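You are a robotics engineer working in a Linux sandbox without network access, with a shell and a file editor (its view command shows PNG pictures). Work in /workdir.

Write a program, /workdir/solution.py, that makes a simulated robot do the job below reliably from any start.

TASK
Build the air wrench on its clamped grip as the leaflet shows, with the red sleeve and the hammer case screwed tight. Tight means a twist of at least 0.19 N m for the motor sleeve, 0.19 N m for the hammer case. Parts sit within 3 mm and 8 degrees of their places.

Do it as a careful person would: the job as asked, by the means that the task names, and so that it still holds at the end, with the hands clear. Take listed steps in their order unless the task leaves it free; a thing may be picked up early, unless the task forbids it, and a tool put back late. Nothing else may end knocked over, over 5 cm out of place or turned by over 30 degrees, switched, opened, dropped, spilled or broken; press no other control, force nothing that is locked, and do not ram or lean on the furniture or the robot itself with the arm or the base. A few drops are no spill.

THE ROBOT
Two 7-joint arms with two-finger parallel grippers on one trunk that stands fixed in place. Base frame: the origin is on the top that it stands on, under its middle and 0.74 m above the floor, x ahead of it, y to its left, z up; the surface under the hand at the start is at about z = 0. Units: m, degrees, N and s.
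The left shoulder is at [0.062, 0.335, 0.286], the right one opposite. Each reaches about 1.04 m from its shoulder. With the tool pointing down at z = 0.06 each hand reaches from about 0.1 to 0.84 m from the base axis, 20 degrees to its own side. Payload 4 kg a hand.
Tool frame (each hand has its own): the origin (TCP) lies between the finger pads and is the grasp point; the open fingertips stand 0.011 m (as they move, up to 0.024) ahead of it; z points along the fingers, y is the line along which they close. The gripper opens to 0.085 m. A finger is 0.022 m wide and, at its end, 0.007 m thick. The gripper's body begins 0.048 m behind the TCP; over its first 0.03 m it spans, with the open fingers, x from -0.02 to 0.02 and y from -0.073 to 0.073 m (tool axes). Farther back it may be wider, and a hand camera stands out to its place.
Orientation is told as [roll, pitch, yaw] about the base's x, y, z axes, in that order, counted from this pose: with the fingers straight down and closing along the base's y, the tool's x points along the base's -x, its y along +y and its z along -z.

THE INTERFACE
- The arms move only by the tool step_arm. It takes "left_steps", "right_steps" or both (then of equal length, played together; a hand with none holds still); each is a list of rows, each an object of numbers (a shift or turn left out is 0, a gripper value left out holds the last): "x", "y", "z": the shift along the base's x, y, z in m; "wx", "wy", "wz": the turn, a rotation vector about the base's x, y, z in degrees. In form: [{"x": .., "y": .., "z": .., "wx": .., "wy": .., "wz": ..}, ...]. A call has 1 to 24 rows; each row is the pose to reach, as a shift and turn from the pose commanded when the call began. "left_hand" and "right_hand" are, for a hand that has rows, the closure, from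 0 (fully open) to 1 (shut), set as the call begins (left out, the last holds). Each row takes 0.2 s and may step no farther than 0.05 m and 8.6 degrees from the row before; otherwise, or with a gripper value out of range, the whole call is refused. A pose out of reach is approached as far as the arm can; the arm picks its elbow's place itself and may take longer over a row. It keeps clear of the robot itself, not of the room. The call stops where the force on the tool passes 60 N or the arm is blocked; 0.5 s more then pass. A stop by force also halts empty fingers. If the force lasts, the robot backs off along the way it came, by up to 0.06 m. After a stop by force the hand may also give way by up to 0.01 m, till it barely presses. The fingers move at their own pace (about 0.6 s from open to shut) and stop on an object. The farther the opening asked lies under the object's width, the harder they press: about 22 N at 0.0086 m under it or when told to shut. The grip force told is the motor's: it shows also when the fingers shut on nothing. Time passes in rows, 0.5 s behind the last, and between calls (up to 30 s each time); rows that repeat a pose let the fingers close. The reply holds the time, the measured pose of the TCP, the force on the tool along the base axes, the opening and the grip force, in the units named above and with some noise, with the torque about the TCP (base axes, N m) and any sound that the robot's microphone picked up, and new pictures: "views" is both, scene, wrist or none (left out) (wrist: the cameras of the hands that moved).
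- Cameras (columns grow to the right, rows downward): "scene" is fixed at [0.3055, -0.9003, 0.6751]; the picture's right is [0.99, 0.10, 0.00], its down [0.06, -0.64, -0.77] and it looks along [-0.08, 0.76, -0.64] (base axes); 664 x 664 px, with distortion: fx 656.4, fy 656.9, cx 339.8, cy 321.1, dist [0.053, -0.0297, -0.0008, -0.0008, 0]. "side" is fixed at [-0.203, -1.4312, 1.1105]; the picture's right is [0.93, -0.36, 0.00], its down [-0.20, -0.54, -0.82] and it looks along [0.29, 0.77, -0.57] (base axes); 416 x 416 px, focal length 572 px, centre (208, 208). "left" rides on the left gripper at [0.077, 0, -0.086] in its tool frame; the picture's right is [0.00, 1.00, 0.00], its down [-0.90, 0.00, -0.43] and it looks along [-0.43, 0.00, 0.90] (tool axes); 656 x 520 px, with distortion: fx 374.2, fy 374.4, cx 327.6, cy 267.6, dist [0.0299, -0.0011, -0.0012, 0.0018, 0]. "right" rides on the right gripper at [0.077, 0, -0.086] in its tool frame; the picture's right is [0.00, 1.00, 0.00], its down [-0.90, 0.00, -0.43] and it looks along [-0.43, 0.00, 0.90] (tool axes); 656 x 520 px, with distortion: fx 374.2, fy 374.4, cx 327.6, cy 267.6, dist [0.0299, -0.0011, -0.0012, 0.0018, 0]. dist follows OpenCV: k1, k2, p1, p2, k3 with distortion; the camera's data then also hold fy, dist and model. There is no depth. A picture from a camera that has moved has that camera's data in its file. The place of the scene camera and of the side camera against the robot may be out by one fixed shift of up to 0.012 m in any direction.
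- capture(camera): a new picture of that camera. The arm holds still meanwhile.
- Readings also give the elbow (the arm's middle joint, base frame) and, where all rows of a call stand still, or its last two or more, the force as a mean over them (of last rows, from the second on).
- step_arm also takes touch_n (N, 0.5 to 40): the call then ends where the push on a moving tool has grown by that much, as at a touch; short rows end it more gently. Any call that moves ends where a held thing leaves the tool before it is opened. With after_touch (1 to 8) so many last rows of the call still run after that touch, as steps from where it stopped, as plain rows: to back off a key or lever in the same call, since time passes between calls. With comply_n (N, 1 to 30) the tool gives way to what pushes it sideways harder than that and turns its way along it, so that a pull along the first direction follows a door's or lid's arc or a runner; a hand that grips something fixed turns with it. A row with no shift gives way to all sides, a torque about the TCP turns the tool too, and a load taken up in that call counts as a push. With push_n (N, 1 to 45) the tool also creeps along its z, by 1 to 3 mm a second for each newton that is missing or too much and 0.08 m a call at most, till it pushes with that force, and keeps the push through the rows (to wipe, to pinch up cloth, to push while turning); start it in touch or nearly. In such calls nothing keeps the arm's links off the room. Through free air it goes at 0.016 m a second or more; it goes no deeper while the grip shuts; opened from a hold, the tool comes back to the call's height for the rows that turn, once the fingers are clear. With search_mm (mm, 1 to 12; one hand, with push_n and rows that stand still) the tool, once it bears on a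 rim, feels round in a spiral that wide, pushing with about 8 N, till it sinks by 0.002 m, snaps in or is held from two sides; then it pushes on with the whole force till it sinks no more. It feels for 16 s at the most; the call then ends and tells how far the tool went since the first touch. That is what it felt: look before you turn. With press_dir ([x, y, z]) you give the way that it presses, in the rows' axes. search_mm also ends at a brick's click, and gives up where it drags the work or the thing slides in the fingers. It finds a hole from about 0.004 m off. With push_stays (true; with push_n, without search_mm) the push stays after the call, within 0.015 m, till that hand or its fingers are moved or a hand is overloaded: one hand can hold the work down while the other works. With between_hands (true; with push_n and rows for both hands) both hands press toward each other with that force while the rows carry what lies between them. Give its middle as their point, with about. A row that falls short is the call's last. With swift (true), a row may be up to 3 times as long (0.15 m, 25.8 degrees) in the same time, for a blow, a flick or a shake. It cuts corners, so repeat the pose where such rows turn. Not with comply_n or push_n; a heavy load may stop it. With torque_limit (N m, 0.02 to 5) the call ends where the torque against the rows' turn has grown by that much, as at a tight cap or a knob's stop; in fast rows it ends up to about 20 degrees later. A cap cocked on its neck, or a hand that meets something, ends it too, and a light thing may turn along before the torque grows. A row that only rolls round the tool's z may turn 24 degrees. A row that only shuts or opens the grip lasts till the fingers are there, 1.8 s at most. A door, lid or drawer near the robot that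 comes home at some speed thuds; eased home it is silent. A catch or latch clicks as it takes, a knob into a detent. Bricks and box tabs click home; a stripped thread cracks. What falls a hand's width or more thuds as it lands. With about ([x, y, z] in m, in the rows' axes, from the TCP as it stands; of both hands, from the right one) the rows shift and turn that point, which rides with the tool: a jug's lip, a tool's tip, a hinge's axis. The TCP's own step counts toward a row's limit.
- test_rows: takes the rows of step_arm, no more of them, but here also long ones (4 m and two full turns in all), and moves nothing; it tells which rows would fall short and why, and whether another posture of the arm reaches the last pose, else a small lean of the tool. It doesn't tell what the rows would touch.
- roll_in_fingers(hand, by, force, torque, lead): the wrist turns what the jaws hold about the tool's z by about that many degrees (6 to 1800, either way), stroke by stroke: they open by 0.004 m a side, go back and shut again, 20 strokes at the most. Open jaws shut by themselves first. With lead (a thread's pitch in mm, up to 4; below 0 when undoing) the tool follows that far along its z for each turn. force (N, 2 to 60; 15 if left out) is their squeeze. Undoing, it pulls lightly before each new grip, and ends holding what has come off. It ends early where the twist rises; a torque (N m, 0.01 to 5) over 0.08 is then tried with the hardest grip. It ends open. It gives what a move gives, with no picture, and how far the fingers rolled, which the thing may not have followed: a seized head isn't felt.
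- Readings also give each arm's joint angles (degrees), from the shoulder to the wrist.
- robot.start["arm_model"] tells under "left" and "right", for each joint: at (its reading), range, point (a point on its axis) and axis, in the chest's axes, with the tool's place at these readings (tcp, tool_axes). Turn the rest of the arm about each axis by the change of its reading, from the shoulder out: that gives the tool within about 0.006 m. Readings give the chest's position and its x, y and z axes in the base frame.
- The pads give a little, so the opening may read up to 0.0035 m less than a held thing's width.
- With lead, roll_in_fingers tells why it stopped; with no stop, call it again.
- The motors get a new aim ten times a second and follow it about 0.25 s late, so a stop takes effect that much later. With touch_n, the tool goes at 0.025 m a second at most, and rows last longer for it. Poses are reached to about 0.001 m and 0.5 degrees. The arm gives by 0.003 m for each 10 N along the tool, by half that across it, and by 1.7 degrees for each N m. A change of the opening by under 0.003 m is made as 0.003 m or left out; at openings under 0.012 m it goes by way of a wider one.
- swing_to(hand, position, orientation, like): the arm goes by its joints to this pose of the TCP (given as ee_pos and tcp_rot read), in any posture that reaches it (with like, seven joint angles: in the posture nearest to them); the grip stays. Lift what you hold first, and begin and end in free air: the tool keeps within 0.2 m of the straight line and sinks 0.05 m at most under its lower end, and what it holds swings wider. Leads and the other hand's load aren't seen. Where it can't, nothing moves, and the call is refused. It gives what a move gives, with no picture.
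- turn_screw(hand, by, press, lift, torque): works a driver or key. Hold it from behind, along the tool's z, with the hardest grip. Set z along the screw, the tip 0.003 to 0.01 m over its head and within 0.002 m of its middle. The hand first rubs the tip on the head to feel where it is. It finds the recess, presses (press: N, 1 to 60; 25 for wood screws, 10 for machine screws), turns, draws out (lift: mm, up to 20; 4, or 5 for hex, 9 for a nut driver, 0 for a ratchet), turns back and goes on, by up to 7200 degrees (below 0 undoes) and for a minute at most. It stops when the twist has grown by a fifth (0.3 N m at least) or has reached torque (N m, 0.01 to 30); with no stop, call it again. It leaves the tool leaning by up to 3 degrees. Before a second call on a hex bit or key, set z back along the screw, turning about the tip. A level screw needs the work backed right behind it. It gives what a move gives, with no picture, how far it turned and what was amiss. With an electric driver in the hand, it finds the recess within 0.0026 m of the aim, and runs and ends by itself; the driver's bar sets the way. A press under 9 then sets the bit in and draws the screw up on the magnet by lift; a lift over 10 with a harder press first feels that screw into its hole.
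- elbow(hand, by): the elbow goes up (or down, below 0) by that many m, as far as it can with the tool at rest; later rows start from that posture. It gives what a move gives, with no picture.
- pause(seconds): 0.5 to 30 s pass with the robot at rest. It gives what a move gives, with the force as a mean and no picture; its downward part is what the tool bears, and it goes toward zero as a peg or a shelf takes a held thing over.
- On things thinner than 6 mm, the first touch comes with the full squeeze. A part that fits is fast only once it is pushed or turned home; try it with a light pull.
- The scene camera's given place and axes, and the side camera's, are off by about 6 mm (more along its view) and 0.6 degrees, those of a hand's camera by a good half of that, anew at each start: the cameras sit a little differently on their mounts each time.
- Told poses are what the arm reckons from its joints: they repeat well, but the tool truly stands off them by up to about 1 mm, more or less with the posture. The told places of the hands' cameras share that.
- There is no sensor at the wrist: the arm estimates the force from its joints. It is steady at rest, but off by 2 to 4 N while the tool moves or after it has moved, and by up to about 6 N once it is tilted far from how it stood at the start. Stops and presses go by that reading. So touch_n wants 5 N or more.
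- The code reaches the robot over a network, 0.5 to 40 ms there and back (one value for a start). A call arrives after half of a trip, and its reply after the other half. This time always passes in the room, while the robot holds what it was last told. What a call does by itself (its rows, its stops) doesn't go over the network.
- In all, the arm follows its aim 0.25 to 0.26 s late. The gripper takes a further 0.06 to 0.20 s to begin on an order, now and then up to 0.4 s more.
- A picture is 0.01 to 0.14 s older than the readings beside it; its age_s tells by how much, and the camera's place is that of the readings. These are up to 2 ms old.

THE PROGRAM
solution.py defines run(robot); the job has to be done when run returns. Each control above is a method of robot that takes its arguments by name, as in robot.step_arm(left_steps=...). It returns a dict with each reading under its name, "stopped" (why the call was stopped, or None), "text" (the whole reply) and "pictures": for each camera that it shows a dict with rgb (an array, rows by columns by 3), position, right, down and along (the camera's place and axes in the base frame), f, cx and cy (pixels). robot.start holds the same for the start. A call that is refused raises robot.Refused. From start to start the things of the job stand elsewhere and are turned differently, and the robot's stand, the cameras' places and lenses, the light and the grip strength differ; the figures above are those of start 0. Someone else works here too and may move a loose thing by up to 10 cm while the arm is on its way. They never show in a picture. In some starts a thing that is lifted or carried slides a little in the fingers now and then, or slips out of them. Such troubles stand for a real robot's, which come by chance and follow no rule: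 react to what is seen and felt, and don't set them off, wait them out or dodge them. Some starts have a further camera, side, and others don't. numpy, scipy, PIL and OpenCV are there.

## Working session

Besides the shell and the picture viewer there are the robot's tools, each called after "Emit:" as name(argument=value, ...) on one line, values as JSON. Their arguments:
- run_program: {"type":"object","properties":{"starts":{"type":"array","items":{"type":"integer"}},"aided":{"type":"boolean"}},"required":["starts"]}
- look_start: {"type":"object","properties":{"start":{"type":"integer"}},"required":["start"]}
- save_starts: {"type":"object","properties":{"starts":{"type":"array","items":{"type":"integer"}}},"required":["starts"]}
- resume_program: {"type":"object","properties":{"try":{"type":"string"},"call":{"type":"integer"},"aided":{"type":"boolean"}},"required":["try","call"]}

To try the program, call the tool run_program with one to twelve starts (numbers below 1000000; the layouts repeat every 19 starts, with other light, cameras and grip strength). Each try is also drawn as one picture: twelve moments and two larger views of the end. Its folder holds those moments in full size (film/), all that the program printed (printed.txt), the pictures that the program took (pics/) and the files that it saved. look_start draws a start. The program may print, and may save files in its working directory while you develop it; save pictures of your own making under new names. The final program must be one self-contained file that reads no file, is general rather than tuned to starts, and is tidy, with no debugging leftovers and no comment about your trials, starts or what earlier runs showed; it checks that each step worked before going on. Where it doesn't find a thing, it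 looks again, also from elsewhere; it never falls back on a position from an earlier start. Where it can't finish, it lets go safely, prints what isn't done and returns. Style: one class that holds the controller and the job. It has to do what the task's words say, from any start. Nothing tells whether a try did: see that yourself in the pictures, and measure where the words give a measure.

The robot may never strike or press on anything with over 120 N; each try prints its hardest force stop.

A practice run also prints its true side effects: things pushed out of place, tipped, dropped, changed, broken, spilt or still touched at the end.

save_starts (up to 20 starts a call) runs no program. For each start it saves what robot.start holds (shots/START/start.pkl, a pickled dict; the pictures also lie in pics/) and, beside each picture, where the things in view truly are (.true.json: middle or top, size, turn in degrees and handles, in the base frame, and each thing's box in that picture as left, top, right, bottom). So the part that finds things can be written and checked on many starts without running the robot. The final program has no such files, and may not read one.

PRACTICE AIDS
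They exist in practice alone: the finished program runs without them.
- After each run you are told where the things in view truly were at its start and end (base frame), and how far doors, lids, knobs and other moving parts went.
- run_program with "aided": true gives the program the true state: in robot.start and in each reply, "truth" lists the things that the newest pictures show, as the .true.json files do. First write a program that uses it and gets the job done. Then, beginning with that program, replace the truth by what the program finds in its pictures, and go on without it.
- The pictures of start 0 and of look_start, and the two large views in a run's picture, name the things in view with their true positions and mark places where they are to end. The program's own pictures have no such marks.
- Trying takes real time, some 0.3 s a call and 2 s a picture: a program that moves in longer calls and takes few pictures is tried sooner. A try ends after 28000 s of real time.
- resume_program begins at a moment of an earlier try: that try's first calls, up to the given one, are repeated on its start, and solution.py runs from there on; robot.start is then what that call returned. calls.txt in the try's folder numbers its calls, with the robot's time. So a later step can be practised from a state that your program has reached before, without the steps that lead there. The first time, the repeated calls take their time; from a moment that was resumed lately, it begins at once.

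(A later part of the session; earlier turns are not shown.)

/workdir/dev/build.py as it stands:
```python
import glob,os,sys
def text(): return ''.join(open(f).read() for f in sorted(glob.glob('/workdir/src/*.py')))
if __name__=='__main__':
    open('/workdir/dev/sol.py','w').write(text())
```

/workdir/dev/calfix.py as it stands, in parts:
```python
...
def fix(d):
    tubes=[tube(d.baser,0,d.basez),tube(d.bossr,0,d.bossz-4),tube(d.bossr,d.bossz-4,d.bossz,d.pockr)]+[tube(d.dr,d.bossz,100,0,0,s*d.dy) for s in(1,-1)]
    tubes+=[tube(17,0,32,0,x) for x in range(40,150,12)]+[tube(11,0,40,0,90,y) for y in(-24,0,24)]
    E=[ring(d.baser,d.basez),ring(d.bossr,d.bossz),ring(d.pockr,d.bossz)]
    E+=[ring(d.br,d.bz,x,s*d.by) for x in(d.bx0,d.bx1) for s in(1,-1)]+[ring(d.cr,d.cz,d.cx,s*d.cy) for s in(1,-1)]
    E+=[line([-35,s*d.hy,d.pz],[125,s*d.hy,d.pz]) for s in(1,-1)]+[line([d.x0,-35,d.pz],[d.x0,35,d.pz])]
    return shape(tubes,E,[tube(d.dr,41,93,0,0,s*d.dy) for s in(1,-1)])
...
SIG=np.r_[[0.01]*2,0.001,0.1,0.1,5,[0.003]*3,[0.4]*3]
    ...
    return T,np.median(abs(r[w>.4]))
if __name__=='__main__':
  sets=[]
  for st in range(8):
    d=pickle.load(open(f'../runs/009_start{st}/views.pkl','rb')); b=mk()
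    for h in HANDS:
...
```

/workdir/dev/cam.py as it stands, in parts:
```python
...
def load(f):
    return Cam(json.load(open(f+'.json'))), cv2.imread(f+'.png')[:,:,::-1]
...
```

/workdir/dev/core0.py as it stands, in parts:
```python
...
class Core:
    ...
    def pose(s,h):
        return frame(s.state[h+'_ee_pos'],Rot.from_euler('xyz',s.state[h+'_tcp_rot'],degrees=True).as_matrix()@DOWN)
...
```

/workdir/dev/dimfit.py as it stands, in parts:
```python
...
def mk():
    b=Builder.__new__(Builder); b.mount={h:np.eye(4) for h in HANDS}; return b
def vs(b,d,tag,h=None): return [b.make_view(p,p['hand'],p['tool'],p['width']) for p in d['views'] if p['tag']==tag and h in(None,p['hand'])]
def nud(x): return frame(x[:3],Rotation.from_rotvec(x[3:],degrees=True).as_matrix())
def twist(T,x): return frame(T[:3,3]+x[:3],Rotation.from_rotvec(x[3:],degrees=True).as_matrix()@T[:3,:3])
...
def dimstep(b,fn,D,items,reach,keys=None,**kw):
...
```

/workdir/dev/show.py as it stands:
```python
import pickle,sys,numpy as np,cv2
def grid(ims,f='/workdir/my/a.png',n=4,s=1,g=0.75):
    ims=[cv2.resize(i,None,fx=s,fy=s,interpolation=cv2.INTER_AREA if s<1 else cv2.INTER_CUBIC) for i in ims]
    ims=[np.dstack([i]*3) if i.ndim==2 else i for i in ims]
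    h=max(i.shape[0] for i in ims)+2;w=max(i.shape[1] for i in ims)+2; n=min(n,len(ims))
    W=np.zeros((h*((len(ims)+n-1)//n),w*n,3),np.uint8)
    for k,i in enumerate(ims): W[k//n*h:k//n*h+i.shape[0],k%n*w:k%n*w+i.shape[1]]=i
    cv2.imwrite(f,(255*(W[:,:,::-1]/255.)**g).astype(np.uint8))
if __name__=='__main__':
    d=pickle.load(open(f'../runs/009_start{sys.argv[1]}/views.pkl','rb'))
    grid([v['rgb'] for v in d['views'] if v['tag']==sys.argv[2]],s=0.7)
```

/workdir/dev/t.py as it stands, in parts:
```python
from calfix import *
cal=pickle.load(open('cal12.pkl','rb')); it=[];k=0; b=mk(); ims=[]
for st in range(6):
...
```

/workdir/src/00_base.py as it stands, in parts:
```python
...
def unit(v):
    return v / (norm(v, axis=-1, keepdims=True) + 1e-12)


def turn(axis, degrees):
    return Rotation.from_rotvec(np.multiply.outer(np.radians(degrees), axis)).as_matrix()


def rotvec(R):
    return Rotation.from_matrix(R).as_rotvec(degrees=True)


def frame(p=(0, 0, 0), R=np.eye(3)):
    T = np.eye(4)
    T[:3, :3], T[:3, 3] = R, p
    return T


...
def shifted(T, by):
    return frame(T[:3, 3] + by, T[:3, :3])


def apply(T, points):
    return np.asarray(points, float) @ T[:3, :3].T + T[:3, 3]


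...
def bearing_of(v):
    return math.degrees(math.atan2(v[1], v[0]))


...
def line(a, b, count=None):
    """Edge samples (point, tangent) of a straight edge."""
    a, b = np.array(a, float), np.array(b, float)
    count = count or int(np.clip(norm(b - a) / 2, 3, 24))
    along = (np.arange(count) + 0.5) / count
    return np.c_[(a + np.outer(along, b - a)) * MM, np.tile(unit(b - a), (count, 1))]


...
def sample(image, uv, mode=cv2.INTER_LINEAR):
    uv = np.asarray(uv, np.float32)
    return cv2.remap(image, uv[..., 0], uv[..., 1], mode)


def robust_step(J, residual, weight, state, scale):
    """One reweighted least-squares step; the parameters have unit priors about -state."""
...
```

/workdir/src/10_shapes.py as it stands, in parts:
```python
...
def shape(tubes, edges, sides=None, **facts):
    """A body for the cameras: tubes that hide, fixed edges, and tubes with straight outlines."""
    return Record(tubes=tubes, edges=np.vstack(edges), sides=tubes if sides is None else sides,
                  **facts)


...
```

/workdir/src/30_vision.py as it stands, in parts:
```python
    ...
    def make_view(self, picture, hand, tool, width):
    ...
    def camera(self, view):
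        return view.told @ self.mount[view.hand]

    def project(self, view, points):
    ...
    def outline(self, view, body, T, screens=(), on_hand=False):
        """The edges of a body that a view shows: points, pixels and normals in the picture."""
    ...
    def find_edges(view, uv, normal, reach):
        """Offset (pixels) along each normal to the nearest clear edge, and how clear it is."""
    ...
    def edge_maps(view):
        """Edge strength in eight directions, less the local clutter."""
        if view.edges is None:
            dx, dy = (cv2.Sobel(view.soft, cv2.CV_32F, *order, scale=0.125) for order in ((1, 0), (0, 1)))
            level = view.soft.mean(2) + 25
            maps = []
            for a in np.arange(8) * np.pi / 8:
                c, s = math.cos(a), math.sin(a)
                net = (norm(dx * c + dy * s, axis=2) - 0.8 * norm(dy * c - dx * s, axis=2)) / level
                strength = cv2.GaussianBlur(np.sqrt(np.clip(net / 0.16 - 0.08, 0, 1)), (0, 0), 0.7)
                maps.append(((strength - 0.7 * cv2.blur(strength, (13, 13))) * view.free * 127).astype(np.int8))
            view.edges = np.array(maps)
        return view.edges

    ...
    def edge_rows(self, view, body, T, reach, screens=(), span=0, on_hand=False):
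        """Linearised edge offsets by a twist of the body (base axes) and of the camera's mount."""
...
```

View /workdir/my/a.png

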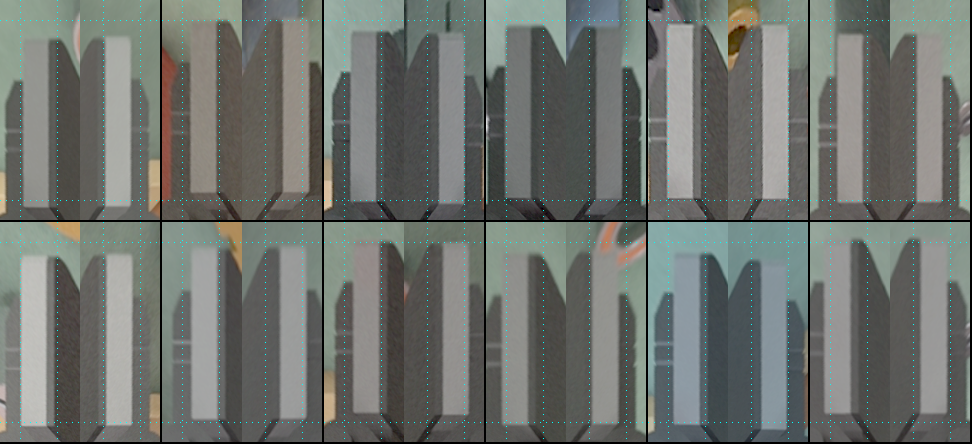

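```bash
cd /workdir/dev; cat > calfix4.py <<'E'
from calfix import *
import calfix
calfix.SIG[:]=np.r_[[0.01]*2,0.003,0.4,0.4,5,[0.004]*3,[0.5]*3]
D={'pz': 6, 'x0': -40.05, 'hy': 45.8, 'bx0': -32.05, 'bx1': 136.05, 'by': 37.0, 'br': 5.22, 'bz': 8.0, 'baser': 29.91, 'basez': 32.1, 'bossr': 25.33, 'bossz': 40.5, 'pockr': 15.38, 'dy': 24.0, 'dr': 1.94, 'cx': 96.05, 'cy': 23.05, 'cz': 39.6, 'cr': 6.1}
P=dict(x=11,yi=42.6,y0=44.4,y1=49.5,z1=8,z0=-25.8,zi=10.5,xi=-10.5)
def pads(d):
    E=[]
    for s in(1,-1):
        E+=[line((d.x,s*d.y0,-24),(d.x,s*d.y0,7)),line((d.x,s*d.y1,-24),(d.x,s*d.y1,7)),line((d.x,s*45,d.z1),(d.x,s*49,d.z1),8),line((d.x,s*45,d.z0),(d.x,s*49,d.z0),8),
            line((-7,s*d.yi,d.zi),(7,s*d.yi,d.zi)),line((d.xi,s*d.yi,-12),(d.xi,s*d.yi,7))]
    return shape([],E)
def calib(b,V,T,body,plan,pad,st):
    h=V[0].hand
    for reach,span in plan:
        rows=[b.edge_rows(v,body,T,reach,span=span) for v in V]
        r=b.edge_rows(V[1],pad,V[1].tool,reach,span=span,on_hand=True); rows.append((0*r[0],r[1],r[2],r[3]*4))
        A,B,r,w=(np.concatenate(x) for x in zip(*rows))
        d=robust_step(np.c_[A,B]*SIG,r,w,st,0.3*reach+0.5*span); st+=d; d=d*SIG
        T=twist(T,d[:6]); b.mount[h]=b.mount[h]@nud(d[6:])
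    return T,[np.median(abs(x[2][x[3]>.3])) for x in rows]
if __name__=='__main__':
  sets=[]; body=fix(Record(**D)); keys=['y0','y1','z1','z0','zi','xi','yi']
  for st in range(12):
    d=pickle.load(open(f'../runs/009_start{st}/views.pkl','rb')); b=mk()
    for h in HANDS:
        V=vs(b,d,'cal',h); T=frame(d['F']+[0.003,0,0],turn(Z,9)); s=np.zeros(12)
        T,m=calib(b,V,T,body,[(3,25),(3,10),(3,0),(3,0),(2,0),(2,0)],pads(Record(**P)),s)
        for v in V: v.edges=None; v.rgb=None if st else v.rgb
        sets.append([b,V,T,s,m])
  for reach in(3,2,2,2,1.5,1.5,1.5,1.5):
    J,r,w=(np.concatenate(x) for x in zip(*[dimstep(b,pads,P,[(V[1],V[1].tool)],reach,keys,on_hand=True) for b,V,*_ in sets]))
    for k,x in zip(keys,robust_step(J,r,w,np.zeros(len(keys)),.3*reach)): P[k]=round(float(P[k]+x),2)
    for s in sets: s[2],s[4]=calib(s[0],s[1],s[2],body,[(reach,0)],pads(Record(**P)),s[3])
  print(P)
  for b,V,T,s,m in sets: M=b.mount[V[0].hand]; print(T[:3,3]*1e3,rotvec(T[:3,:3]),M[:3,3]*1e3,rotvec(M[:3,:3]),np.array(m))
  pickle.dump([(s[0].mount,s[2]) for s in sets],open('cal12.pkl','wb'))
E
python3 calfix4.py
```

```text
{'x': 11, 'yi': 41.73, 'y0': 44.3, 'y1': 49.42, 'z1': 8.49, 'z0': -25.86, 'zi': 9.59, 'xi': -8.81}
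[ 303.09 -125.33    1.09] [0.32 0.01 9.22] [ 0.73  0.01 -2.36] [ 0.23  0.03 -0.46] [0.4  0.55 0.3  0.37 0.55 0.26 0.13]
[ 302.24 -123.48    1.3 ] [-0.37  0.32  8.83] [-4.24  0.14 -4.34] [0.07 0.51 0.22] [0.59 0.48 0.82 0.61 0.21 0.54 0.2 ]
[ 302.93 -124.18    5.36] [-0.15 -0.04  8.57] [ 0.14  2.55 -3.51] [0.42 0.05 0.47] [0.42 0.27 0.27 0.21 0.39 0.7  0.4 ]
[ 301.87 -125.21    0.57] [ 0.01 -0.2   8.81] [ 3.62 -2.05  4.28] [-0.13 -0.26 -0.58] [0.39 0.38 0.65 0.3  0.3  0.32 0.16]
[251.35  24.48   1.4 ] [-0.11  0.01  8.84] [ 4.2   2.82 -9.39] [0.57 0.49 0.11] [0.59 0.28 0.24 0.28 0.28 0.4  0.22]
[253.28  26.16   0.73] [ 0.28 -0.05  9.09] [-2.98 -0.94 -4.39] [-0.77 -0.02  0.06] [0.41 0.53 0.54 0.3  0.5  0.43 0.15]
[252.37  23.94   2.  ] [-0.48  0.55  9.07] [3.53 1.05 6.56] [-0.95  0.25 -0.09] [0.41 0.48 0.58 0.32 0.35 0.28 0.23]
[252.85  26.28   2.02] [-0.71  0.13  8.73] [-2.56  0.1  -6.07] [-0.31  0.82  0.17] [0.53 0.64 0.7  0.41 0.36 0.57 0.32]
[252.96 -74.6   -0.2 ] [-1.22  0.04  8.73] [ 0.17 -5.42  0.1 ] [-0.28  0.54  0.47] [0.5  0.67 0.57 0.4  0.35 0.27 0.44]
[251.53 -75.89   3.57] [-0.12 -0.02  9.09] [-0.21  1.21  1.51] [-0.09  0.23  0.24] [0.37 0.34 0.33 0.3  0.3  0.95 0.12]
[202.14 -23.81   2.66] [-0.32  0.31  8.41] [-0.25 -4.02  1.65] [-0.26 -0.21  0.62] [0.25 0.31 0.33 0.52 0.32 0.53 0.21]
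[201.23 -25.48   0.9 ] [ 0.26 -0.02  9.14] [ 1.65  0.51 -7.92] [ 0.62  0.17 -0.23] [0.61 0.63 0.3  0.33 0.36 0.36 0.23]
[ 302.67 -125.61    2.41] [ 1.61 -0.02  9.64] [3.35 5.96 3.95] [ 1.19 -0.69 -1.22] [0.43 0.54 0.53 0.49 0.29 0.42 0.58]
[ 303.68 -122.96    1.6 ] [-0.7   0.12  8.58] [-2.02  0.47  1.11] [-0.24  0.26  0.64] [0.82 0.52 0.48 0.52 0.49 0.33 0.19]
[251.32  26.81  -1.76] [-0.34 -0.03  8.99] [-0.76 -1.9   2.5 ] [-0.08  0.68  0.06] [0.36 0.64 0.43 0.25 0.31 0.76 0.22]
[251.81  24.04   1.75] [ 0.7  -0.09  9.28] [-0.62  4.52 -3.25] [ 0.2  -0.17 -0.24] [0.43 0.59 0.58 0.45 0.44 0.45 0.24]
[253.92 -22.4   -0.31] [-0.56 -0.24  9.19] [-3.6  -2.19  3.37] [ 0.01  0.37 -0.07] [0.33 0.7  0.56 0.19 0.26 1.08 0.22]
[251.63 -25.58   1.63] [-0.03 -0.11  8.75] [4.71 2.03 1.95] [ 0.17 -0.18 -0.02] [0.48 0.39 0.45 0.38 0.58 0.58 0.3 ]
[251.81  24.86   2.45] [-0.25 -0.07  8.52] [-1.56  4.87  3.3 ] [0.07 0.03 0.81] [0.28 0.34 0.4  0.41 0.38 0.31 0.41]
[254.14  24.67  -0.03] [ 0.26 -0.11  8.82] [ 3.63 -2.22 -2.77] [-0.86  0.07  0.16] [0.53 0.53 0.49 0.39 0.58 0.58 0.25]
[252.62  25.84   1.79] [-0.74 -0.24  8.56] [-1.15  1.1   4.23] [ 0.03 -0.19  0.32] [0.47 0.56 0.5  0.32 0.34 0.28 0.2 ]
[252.17  24.49   1.33] [ 0.42 -0.13  9.23] [ 3.51 -2.09 -3.38] [ 0.1   0.01 -0.66] [0.63 0.66 0.5  0.38 0.3  0.39 0.24]
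[253.45  24.9    1.24] [-0.04  0.4   9.39] [-1.8  -2.54  1.14] [-0.4  -0.08 -0.12] [0.37 0.51 0.6  0.21 0.37 0.18 0.23]
[252.08  26.31   2.04] [-0.39  0.39  8.73] [-3.14 -0.02 -1.94] [0.4  0.41 0.83] [0.43 0.73 0.65 0.35 0.43 0.31 0.17]
```

```bash
cd /workdir/dev; cat > calfix5.py <<'E'
from calfix4 import *
from scipy.optimize import least_squares
# hand-free pad corners: measure 4 long edges + 2 bottom edges by profile, then bundle with options
P=dict(x=11,yi=42.6,y0=44.35,y1=49.45,z1=8.4,z0=-25.86,zi=10.5,xi=-10.5)
def pads(d):
    E=[]
    for s in(1,-1):
        E+=[line((d.x,s*d.y0,-24),(d.x,s*d.y0,7)),line((d.x,s*d.y1,-24),(d.x,s*d.y1,7)),line((d.x,s*45,d.z1),(d.x,s*49,d.z1),8),line((d.x,s*45,d.z0),(d.x,s*49,d.z0),8)]
    return shape([],E)
body=fix(Record(**D)); pad=pads(Record(**P)); out=[]
for st in range(12):
    d=pickle.load(open(f'../runs/009_start{st}/views.pkl','rb')); b=mk()
    for h in HANDS:
        V=vs(b,d,'cal',h); T=frame(d['F']+[0.003,0,0],turn(Z,9)); obs=[]
        T,m=calfix.calib(b,V,T,body,[(3,25),(3,10),(3,0),(2,0)])
        def collect(v,bd,T,plan,**kw):
            S=np.r_[[0.003]*3,[1]*3]; t0=v.told.copy(); stt=np.zeros(6)
            for reach,span in plan:
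                A,B,r,w=b.edge_rows(v,bd,T,reach,span=span,**kw); dd=robust_step(B*S,r,w,stt,0.3*reach+.5*span); stt+=dd; v.told=v.told@b.mount[h]@nud(dd*S)@inv(b.mount[h])
            Pw,uv,n=b.outline(v,bd,T,**kw); off,w=b.find_edges(v,uv,n,1.5); v.told=t0; v.edges=None
            k=(w>.2)&(abs(off)<.8); return Record(P=apply(inv(T),Pw[k]),uv=(uv+off[:,None]*n)[k],n=n[k],w=w[k],told=t0,tool=v.tool,focal=v.focal,centre=v.centre,dist=v.dist,hand=h,m=np.median(abs(off[w>.2])),frac=k.mean(),q=None)
        obs=[collect(v,body,T,[(2,0),(2,0),(1.5,0),(1.5,0)]) for v in V]
        po=[collect(v,pad,v.tool,[(3,14),(3,3),(3,0),(2,0),(2,0),(1.5,0),(1.5,0)],on_hand=True) for v in V[:4]]
        out.append((st,h,T,b.mount[h].copy(),obs,po)); print(st,h[0],np.array([o.m for o in obs]),np.array([[o.m,o.frac] for o in po]).ravel())
pickle.dump(out,open('obs.pkl','wb'))
E
python3 calfix5.py | head -8; cat > calfix6.py <<'E'
from calfix4 import *
from scipy.optimize import least_squares
out=pickle.load(open('obs.pkl','rb')); b=mk()
def run(opts,show=False):
  cs=[]
  for st,h,T,M,obs,po in out[:14]:
    po=max(po,key=lambda o:o.frac)
    def res(x):
        b.mount[h]=M@nud(x[6:12]*[MM,MM,MM,1,1,1]); T1=twist(T,x[:6]*[MM,MM,MM,1,1,1]); r=[]
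        for k,o in enumerate(obs+[po]):
            v=Record(**o.__dict__)
            if 'f' in opts: v.focal=o.focal*(1+x[12]/100)
            if 'c' in opts: v.centre=o.centre+x[13:15]
            Tk=T1 if k<6 else o.tool@(nud(x[15:21]*[MM,MM,MM,1,1,1]) if 'p' in opts else np.eye(4))
            if 'j' in opts and k<6: Tk=shifted(Tk,x[21+3*k:24+3*k]*MM)
            r.append(((b.project(v,apply(Tk,o.P))-o.uv)*o.n).sum(1)*np.sqrt(o.w)*(2 if k==6 else 1))
        return np.r_[np.concatenate(r),x*0.05]
    s=least_squares(res,np.zeros(39 if 'j' in opts else 21)); cs.append(np.sqrt(np.mean(s.fun**2)))
    if show: print(st,h[0],'z %.1f'%(T[2,3]*1e3+s.x[2]),s.x[12:15] if 'f' in opts else '',s.x[15:21] if 'p' in opts else '',s.x[21:].round(1) if 'j' in opts else '')
  print(opts,np.array(cs),np.mean(cs).round(3))
if __name__=='__main__':
  for o in('','f','c','fc','p','j','fcp'): run(o,o in('fc','p'))
E
python3 calfix6.py
```

```text
0 l [0.21 0.28 0.2  0.2  0.22 0.19] [0.39 0.53 0.29 0.39 0.13 0.25 0.14 0.49]
0 r [0.25 0.24 0.21 0.2  0.19 0.18] [0.25 0.34 0.24 0.38 0.12 0.51 0.18 0.5 ]
1 l [0.18 0.26 0.18 0.21 0.26 0.18] [0.35 0.24 0.11 0.29 0.35 0.26 0.18 0.2 ]
1 r [0.2  0.17 0.22 0.18 0.22 0.17] [0.47 0.42 0.06 1.   0.28 0.15 0.55 0.21]
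2 l [0.16 0.22 0.18 0.18 0.19 0.17] [0.06 0.98 0.05 1.   0.22 0.59 0.07 0.48]
2 r [0.26 0.26 0.24 0.18 0.2  0.2 ] [0.11 0.34 0.15 0.49 0.22 0.37 0.05 0.99]
3 l [0.24 0.24 0.23 0.19 0.22 0.19] [0.04 0.96 0.04 1.   0.05 0.98 0.05 0.99]
3 r [0.3  0.29 0.24 0.27 0.29 0.32] [0.19 0.47 0.21 0.48 0.26 0.28 0.22 0.41]
 [1.39 1.76 1.65 0.55 0.48 0.53 0.64 1.73 2.08 1.92 1.52 1.57 1.74 1.28] 1.346
f [1.39 1.75 1.64 0.55 0.44 0.53 0.64 1.73 2.06 1.87 1.52 1.57 1.71 1.28] 1.334
c [1.27 1.57 1.57 0.5  0.42 0.5  0.56 1.51 1.97 1.78 1.4  1.43 1.63 1.14] 1.232
0 l z 4.5 [ 0.59 -8.7  -0.04]  
0 r z -0.0 [  0.7  -11.25   0.77]  
1 l z 2.9 [-0.76  7.58  0.28]  
1 r z 0.8 [-0.18  2.64 -0.81]  
2 l z 2.6 [-0.67  0.81 -3.71]  
2 r z 1.1 [ 0.23  2.26 -0.03]  
3 l z 1.1 [0.23 3.46 0.46]  
3 r z 2.1 [ -0.35 -11.44  -0.61]  
4 l z 1.6 [-2.13 10.31  1.23]  
4 r z 3.7 [-1.96  8.86 -5.54]  
5 l z 4.9 [  0.88 -10.98  -3.69]  
5 r z 0.1 [ 0.16  9.45 -3.13]  
6 l z 3.3 [-1.29 -8.05 -5.12]  
6 r z 0.5 [-0.54  7.99 -1.52]  
fc [1.27 1.57 1.57 0.5  0.4  0.5  0.56 1.51 1.94 1.74 1.39 1.43 1.61 1.13] 1.222
0 l z 1.5  [ 2.14  2.09  3.77 -0.66  0.53  0.35] 
0 r z 0.1  [ 0.31  3.85  0.15 -0.13 -0.05  0.11] 
1 l z 0.8  [ 4.42 -3.91  0.15  0.29  0.59 -0.32] 
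1 r z 0.4  [ 0.42 -0.56  0.17 -0.07 -0.07  0.07] 
2 l z 2.1  [ 0.93 -0.11 -0.93  0.02 -0.    0.14] 
2 r z 0.4  [ 0.42 -0.5   0.96  0.1  -0.18 -0.06] 
3 l z 1.6  [-0.43 -0.91 -0.21 -0.06  0.07 -0.16] 
3 r z 1.8  [ 1.3   3.85 -1.47  0.2  -0.93  0.17] 
4 l z -0.6  [ 4.05 -3.65  0.86  0.3  -0.05  0.48] 
4 r z 1.8  [ 3.52 -3.16 -0.88 -0.03 -0.19  1.5 ] 
5 l z 3.1  [ 1.32  3.25  1.2  -0.13 -0.08  0.55] 
5 r z 0.1  [ 0.07 -3.77 -1.24 -0.32 -1.06 -0.28] 
6 l z 2.0  [ 2.26  2.54 -1.68  0.03  0.1  -2.81] 
6 r z 0.1  [ 0.88 -2.33 -0.49 -0.42 -1.22  0.97] 
p [0.36 0.43 0.46 0.44 0.36 0.4  0.36 0.4  0.4  0.45 0.46 0.38 0.43 0.42] 0.41
j [0.36 0.29 0.32 0.3  0.28 0.29 0.3  0.35 0.33 0.34 0.31 0.34 0.32 0.39] 0.325
fcp [0.36 0.43 0.45 0.43 0.34 0.4  0.36 0.38 0.39 0.44 0.45 0.37 0.42 0.41] 0.402
```

```bash
cd /workdir/dev; python3 - <<'E'
s=open('../src/30_vision.py').read()
s=s.replace(" * view.free * 127)"," * 127)")
open('../src/30_vision.py','w').write(s)
E
python3 build.py; python3 calfix5.py | cut -c1-90 | head -30 > t.txt; head -10 t.txt; sed -i "s/('','f','c','fc','p','j','fcp')/('','fc','p','j')/; s/o in('fc','p')/o in('p',)/" calfix6.py; python3 calfix6.py
```

```text
0 l [0.21 0.28 0.2  0.2  0.22 0.19] [0.05 0.99 0.06 1.   0.06 0.99 0.06 0.99]
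0 r [0.25 0.24 0.21 0.2  0.19 0.18] [0.06 0.99 0.07 1.   0.04 1.   0.05 0.99]
1 l [0.18 0.26 0.18 0.21 0.26 0.18] [0.07 0.98 0.07 1.   0.04 0.98 0.07 0.98]
1 r [0.2  0.17 0.22 0.18 0.22 0.17] [0.06 1.   0.06 1.   0.1  0.99 0.06 1.  ]
2 l [0.16 0.22 0.18 0.18 0.19 0.17] [0.06 0.98 0.05 1.   0.05 0.99 0.08 0.7 ]
2 r [0.26 0.26 0.24 0.18 0.2  0.2 ] [0.05 1.   0.05 0.99 0.07 0.97 0.06 0.99]
3 l [0.24 0.25 0.24 0.2  0.22 0.2 ] [0.05 0.96 0.04 1.   0.16 0.79 0.05 0.99]
3 r [0.3  0.29 0.24 0.27 0.29 0.32] [0.08 1.   0.09 1.   0.07 0.98 0.07 0.97]
4 l [0.28 0.27 0.19 0.28 0.27 0.26] [0.06 1.   0.05 1.   0.07 0.7  0.12 0.99]
4 r [0.28 0.29 0.31 0.23 0.2  0.29] [0.14 0.99 0.13 0.95 0.1  0.98 0.11 1.  ]
 [0.64 0.84 0.63 0.52 0.48 0.53 0.64 0.7  0.97 0.85 0.76 0.82 0.88 1.16] 0.745
fc [0.58 0.76 0.57 0.48 0.4  0.48 0.56 0.58 0.74 0.71 0.64 0.75 0.75 0.98] 0.641
0 l z 1.5  [-1.04 -0.76 -0.6  -0.03  0.02 -0.17] 
0 r z 0.1  [ 0.53  1.3   1.01 -0.1   0.14 -0.2 ] 
1 l z 0.8  [-0.22  0.74 -0.53 -0.17 -0.08  0.02] 
1 r z 0.4  [ 0.35 -0.49 -0.21 -0.15  0.01  0.06] 
2 l z 2.1  [ 0.94 -0.11 -0.93  0.02 -0.    0.14] 
2 r z 0.4  [-1.07 -0.    1.11 -0.03  0.11 -0.12] 
3 l z 1.6  [-0.43 -0.91 -0.22 -0.08  0.09 -0.17] 
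3 r z 1.8  [-0.17  1.11  0.37  0.02  0.06  0.03] 
4 l z -0.6  [-0.18  1.56  1.67 -0.09  0.14  0.11] 
4 r z 1.8  [ 0.16  1.32 -0.72 -0.1   0.   -0.11] 
5 l z 3.1  [-0.12  0.8  -1.18 -0.06  0.06  0.82] 
5 r z 0.1  [ 0.87 -1.36  1.15 -0.09  0.23 -0.03] 
6 l z 2.0  [-0.9  -1.21 -1.15 -0.05  0.18 -0.29] 
6 r z 0.1  [-0.23  1.97  0.99  0.01 -0.08  0.16] 
p [0.34 0.43 0.46 0.44 0.36 0.4  0.36 0.39 0.38 0.44 0.45 0.38 0.42 0.41] 0.403
j [0.29 0.3  0.3  0.3  0.28 0.3  0.3  0.33 0.31 0.33 0.31 0.32 0.3  0.31] 0.306
```

```bash
cd /workdir/dev; cat > calfix7.py <<'E'
from calfix4 import *
from scipy.optimize import least_squares
out=pickle.load(open('obs.pkl','rb')); b=mk(); U=np.array([MM,MM,MM,1,1,1])
def rr(o,T): return ((b.project(o,apply(T,o.P))-o.uv)*o.n).sum(1)*np.sqrt(o.w)
for st,h,T,M,obs,po in out[:6]:
    po=[o for o in po if o.frac>.9]
    def f(x): b.mount[h]=M@nud(x*U); return np.concatenate([rr(o,o.tool) for o in po])
    x=least_squares(f,np.zeros(6)).x; f(x); print(st,h,'pad mount',b.mount[h][:3,3]*1e3,rotvec(b.mount[h][:3,:3]),' rolled',M[:3,3]*1e3,rotvec(M[:3,:3]))
    T0=frame(np.r_[T[:2,3],0],turn(Z,9))
    for o in obs:
        x=least_squares(lambda x:rr(o,twist(T0,x*U)),np.zeros(6)).x; T1=twist(T0,x*U)
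        print('   yaw %4d z %.2f'%(bearing_of(o.tool[:3,0]),o.tool[2,3]),(apply(T1,[0,0,.04])-apply(T0,[0,0,.04]))*1e3,x[3:])
E
python3 calfix7.py
```

```text
0 left pad mount [ 0.81  0.83 -2.1 ] [ 0.6  -0.03  0.04]  rolled [ 0.19  1.36 -2.22] [ 0.53  0.13 -0.12]
   yaw -171 z 0.25 [-0.58 -0.18 -0.31] [-0.32 -0.06 -0.23]
   yaw -171 z 0.13 [-0.85 -0.18  1.5 ] [-0.26  0.02 -0.24]
   yaw  -62 z 0.13 [ 0.23 -0.39  0.76] [ 0.13 -0.12 -0.36]
   yaw   48 z 0.13 [0.49 0.37 0.97] [ 0.03  0.08 -0.29]
   yaw   48 z 0.13 [0.75 0.43 1.13] [-0.15  0.12 -0.22]
   yaw   48 z 0.14 [0.31 0.06 0.59] [-0.1   0.08 -0.34]
0 right pad mount [-2.55 -1.35 -4.06] [-0.37  0.1  -0.07]  rolled [-2.34 -1.39 -3.27] [-0.18  0.07 -0.1 ]
   yaw  151 z 0.25 [ 0.69 -0.32 -0.35] [-0.22 -0.23 -0.17]
   yaw  151 z 0.13 [ 0.26 -0.02  1.29] [-0.19 -0.45  0.06]
   yaw   41 z 0.13 [-0.5  -0.08  1.08] [-0.37  0.23 -0.02]
   yaw  -68 z 0.13 [0.26 0.29 1.13] [ 0.31  0.17 -0.09]
   yaw  -68 z 0.13 [-0.01  0.36  0.2 ] [ 0.31  0.06 -0.09]
   yaw  -68 z 0.14 [-0.09 -0.33  1.3 ] [0.39 0.25 0.07]
1 left pad mount [-0.18 -0.14  0.56] [0.26 0.09 0.08]  rolled [0.1  0.   0.37] [0.26 0.1  0.23]
   yaw -172 z 0.25 [ 0.15 -0.25 -1.38] [-0.15 -0.48 -0.12]
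   yaw -172 z 0.13 [-0.17 -0.32  0.89] [-0.12 -0.34 -0.08]
   yaw  -62 z 0.13 [0.36 0.09 0.8 ] [ 0.26 -0.05 -0.1 ]
   yaw   47 z 0.13 [0.03 0.29 0.69] [-0.2   0.12 -0.04]
   yaw   48 z 0.13 [-0.4   0.3   0.46] [-0.18  0.07  0.03]
   yaw   48 z 0.14 [-0.91  0.28  0.29] [-0.09  0.03 -0.1 ]
1 right pad mount [ 2.88 -3.18  4.15] [-0.44 -0.07 -0.54]  rolled [ 2.9  -2.54  3.96] [-0.27 -0.09 -0.45]
   yaw  151 z 0.25 [ 0.47 -0.16 -1.72] [-0.34 -0.46 -0.22]
   yaw  151 z 0.13 [-0.07  0.11  0.04] [-0.34 -0.5  -0.15]
   yaw   41 z 0.13 [-0.01 -0.25  0.16] [-0.29  0.24 -0.18]
   yaw  -68 z 0.13 [0.17 0.16 0.82] [ 0.31  0.01 -0.19]
   yaw  -69 z 0.13 [ 0.12  0.02 -0.4 ] [ 0.2  -0.25 -0.19]
   yaw  -68 z 0.14 [ 0.02 -0.28  0.81] [ 0.35  0.15 -0.19]
2 left pad mount [ 3.72  1.72 -9.51] [0.15 0.54 0.07]  rolled [ 4.03 -0.02 -7.36] [0.11 0.53 0.14]
   yaw -167 z 0.25 [ 0.75 -0.02 -0.95] [-0.26 -0.32 -0.16]
   yaw -167 z 0.13 [ 0.44 -0.14  1.57] [-0.21 -0.1   0.  ]
   yaw  -57 z 0.13 [0.11 0.66 1.41] [ 0.15  0.06 -0.11]
   yaw   52 z 0.13 [-0.69 -0.27  1.  ] [-0.17  0.16 -0.08]
   yaw   52 z 0.13 [-0.6  -0.04  0.37] [-0.17  0.22 -0.19]
   yaw   52 z 0.14 [-0.73 -0.65  1.34] [-0.13  0.1  -0.09]
2 right pad mount [-2.74 -0.01 -4.4 ] [-0.68 -0.19  0.24]  rolled [-3.3   0.62 -3.41] [-0.33  0.08  0.02]
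   yaw  172 z 0.25 [ 0.82 -0.8   0.05] [-0.38 -0.49 -0.22]
   yaw  172 z 0.13 [ 0.02 -0.52  2.11] [-0.18 -0.4  -0.1 ]
   yaw   62 z 0.13 [-0.38 -0.03  1.35] [-0.14  0.28  0.01]
   yaw  -47 z 0.13 [0.09 0.29 1.49] [ 0.69  0.15 -0.13]
   yaw  -47 z 0.13 [-0.08 -0.13  0.45] [ 0.6   0.06 -0.17]
   yaw  -47 z 0.14 [ 0.73 -0.79  2.25] [ 0.27  0.01 -0.18]
```

```bash
cd /workdir/dev
ls ../runs/003_start0/pics/*.png | wc -l; python3 - <<'E'
import json,glob,numpy as np
for f in sorted(glob.glob('/workdir/runs/003_start0/pics/*.json')):
    if 'true' in f or '/000' in f: continue
    d=json.load(open(f)); p=np.array(d['position']);a=np.array(d['along']); print(f.split('/')[-1][:-5],p.round(2),(p-a*p[2]/a[2])[:2].round(2),end=' | ')
E
python3 -c "
import pickle
d=pickle.load(open('/workdir/runs/009_start0/views.pkl','rb'))
print([(t['name'],t['centre']) for t in d['truth']]); print(d['truth'][0])"
```

```text
29
004_left [0.29 0.26 0.15] [0.29 0.26] | 008_left [0.22 0.26 0.13] [0.29 0.26] | 012_left [0.24 0.12 0.18] [0.24 0.12] | 016_left [0.16 0.12 0.15] [0.27 0.13] | 020_left [0.41 0.12 0.14] [0.51 0.12] | 025_left [0.4  0.15 0.18] [0.4  0.15] | 029_left [0.36 0.08 0.16] [0.42 0.17] | 033_left [ 0.41 -0.01  0.22] [ 0.41 -0.01] | 037_left [0.32 0.05 0.18] [ 0.45 -0.03] | 040_left [0.3  0.09 0.12] [ 0.49 -0.08] | 046_right [ 0.3  -0.12  0.25] [ 0.3  -0.12] | 050_right [ 0.19 -0.12  0.21] [ 0.34 -0.12] | 053_right [ 0.24 -0.22  0.21] [ 0.32 -0.08] | 056_right [ 0.22 -0.21  0.2 ] [ 0.33 -0.07] | 061_right [ 0.34 -0.23  0.21] [ 0.34 -0.23] | 066_right [ 0.19 -0.28  0.18] [ 0.19 -0.28] | 069_right [ 0.16 -0.3   0.18] [ 0.2  -0.28] | 074_right [ 0.3  -0.3   0.22] [ 0.3 -0.3] | 077_right [ 0.25 -0.34  0.2 ] [ 0.33 -0.27] | 082_right [ 0.42 -0.34  0.16] [ 0.42 -0.34] | 086_right [ 0.39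 -0.41  0.14] [ 0.42 -0.34] | 091_right [ 0.42 -0.48  0.21] [ 0.42 -0.48] | 094_right [ 0.28 -0.56  0.12] [ 0.46 -0.45] | 099_right [ 0.38 -0.14  0.17] [ 0.48 -0.14] | 104_right [ 0.42 -0.33  0.17] [ 0.5  -0.33] | [('sealed bearing', [0.203, -0.114, 0.005]), ('sealed bearing', [0.382, -0.182, 0.005]), ('bronze end plate', [0.497, 0.121, 0.006]), ('vane rotor', [0.408, -0.006, 0.041]), ('motor cylinder', [0.24, 0.125, 0.02]), ('vane', [0.39, 0.216, 0.023]), ('vane', [0.396, 0.181, 0.023]), ('vane', [0.401, 0.147, 0.023]), ('vane', [0.407, 0.112, 0.023]), ('vane', [0.412, 0.077, 0.023]), ('vane', [0.418, 0.043, 0.023]), ('alloy end plate', [0.285, 0.262, 0.006]), ('hammer cage', [0.188, -0.281, 0.022]), ('cam bush', [0.342, -0.23, 0.006]), ('hammer pin', [0.422, -0.166, 0.015]), ('hammer pin', [0.218, -0.381, 0.015])]
{'name': 'sealed bearing', 'centre': [0.203, -0.114, 0.005], 'size': [0.028, 0.028, 0.01], 'yaw': 110.0, 'tilt': 0, 'foot_top_z': [0.0, 0.01]}
```

```bash
cd /workdir/dev; cat >> dimfit.py <<'E'
import json
def jview(b,f,width=0.085):
    d=json.load(open(f+'.json')); d['rgb']=cv2.imread(f+'.png')[:,:,::-1].copy(); h=f.split('_')[-1]
    u,_,vt=np.linalg.svd(np.c_[d['right'],d['down'],d['along']]); C=frame(d['position'],u@vt)
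    a=math.radians(25.5); N=frame([.077,0,-.086],np.c_[[0,1,0],[-math.cos(a),0,-math.sin(a)],[-math.sin(a),0,math.cos(a)]])
    return b.make_view(d,h,C@inv(N),width)
def crop(b,v,p,r=0.035,n=300):
    "virtual pinhole looking at p, z up"
    e=b.camera(v)[:3,3]; a=unit(np.array(p)-e); rt=unit(np.cross(a,Z)) if abs(a[2])<.98 else -Y; rt=unit(rt-a*(a@rt)); dn=np.cross(a,rt); s=np.linspace(-r,r,n)
    return sample(v.rgb,b.project(v,np.array(p)+s[None,:,None]*rt+s[:,None,None]*dn),cv2.INTER_CUBIC)
E
cat > t.py <<'E'
from dimfit import *
import glob
b=mk(); cal=pickle.load(open('cal12.pkl','rb'))
out=pickle.load(open('obs.pkl','rb')); b.mount={'left':out[0][3],'right':out[1][3]}
V={int(f.split('/')[-1][:3]):jview(b,f[:-4]) for f in glob.glob('../runs/003_start0/pics/*.png') if '/000' not in f}
if __name__=='__main__':
  L=[(12,[.24,.125,.03],.035),(16,[.24,.125,.02],.038),(33,[.408,-.006,.05],.03),(37,[.408,-.006,.04],.048),(66,[.188,-.281,.04],.03),(69,[.188,-.281,.03],.033),
   (74,[.3,-.3,.07],.045),(77,[.3,-.3,.05],.06),(82,[.42,-.34,.012],.045),(86,[.42,-.34,.012],.045),(91,[.42,-.48,.03],.06),(94,[.42,-.48,.03],.06),(4,[.285,.262,.01],.033),(61,[.342,-.23,.01],.015),(99,[.475,-.14,.01],.02),(29,[.407,.112,.03],.025),(99,[.422,-.166,.015],.02),(53,[.203,-.114,.005],.02)]
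  grid([crop(b,V[k],p,r) for k,p,r in L],n=6,g=.6)
E
python3 t.py
```

```text
(no output)
```

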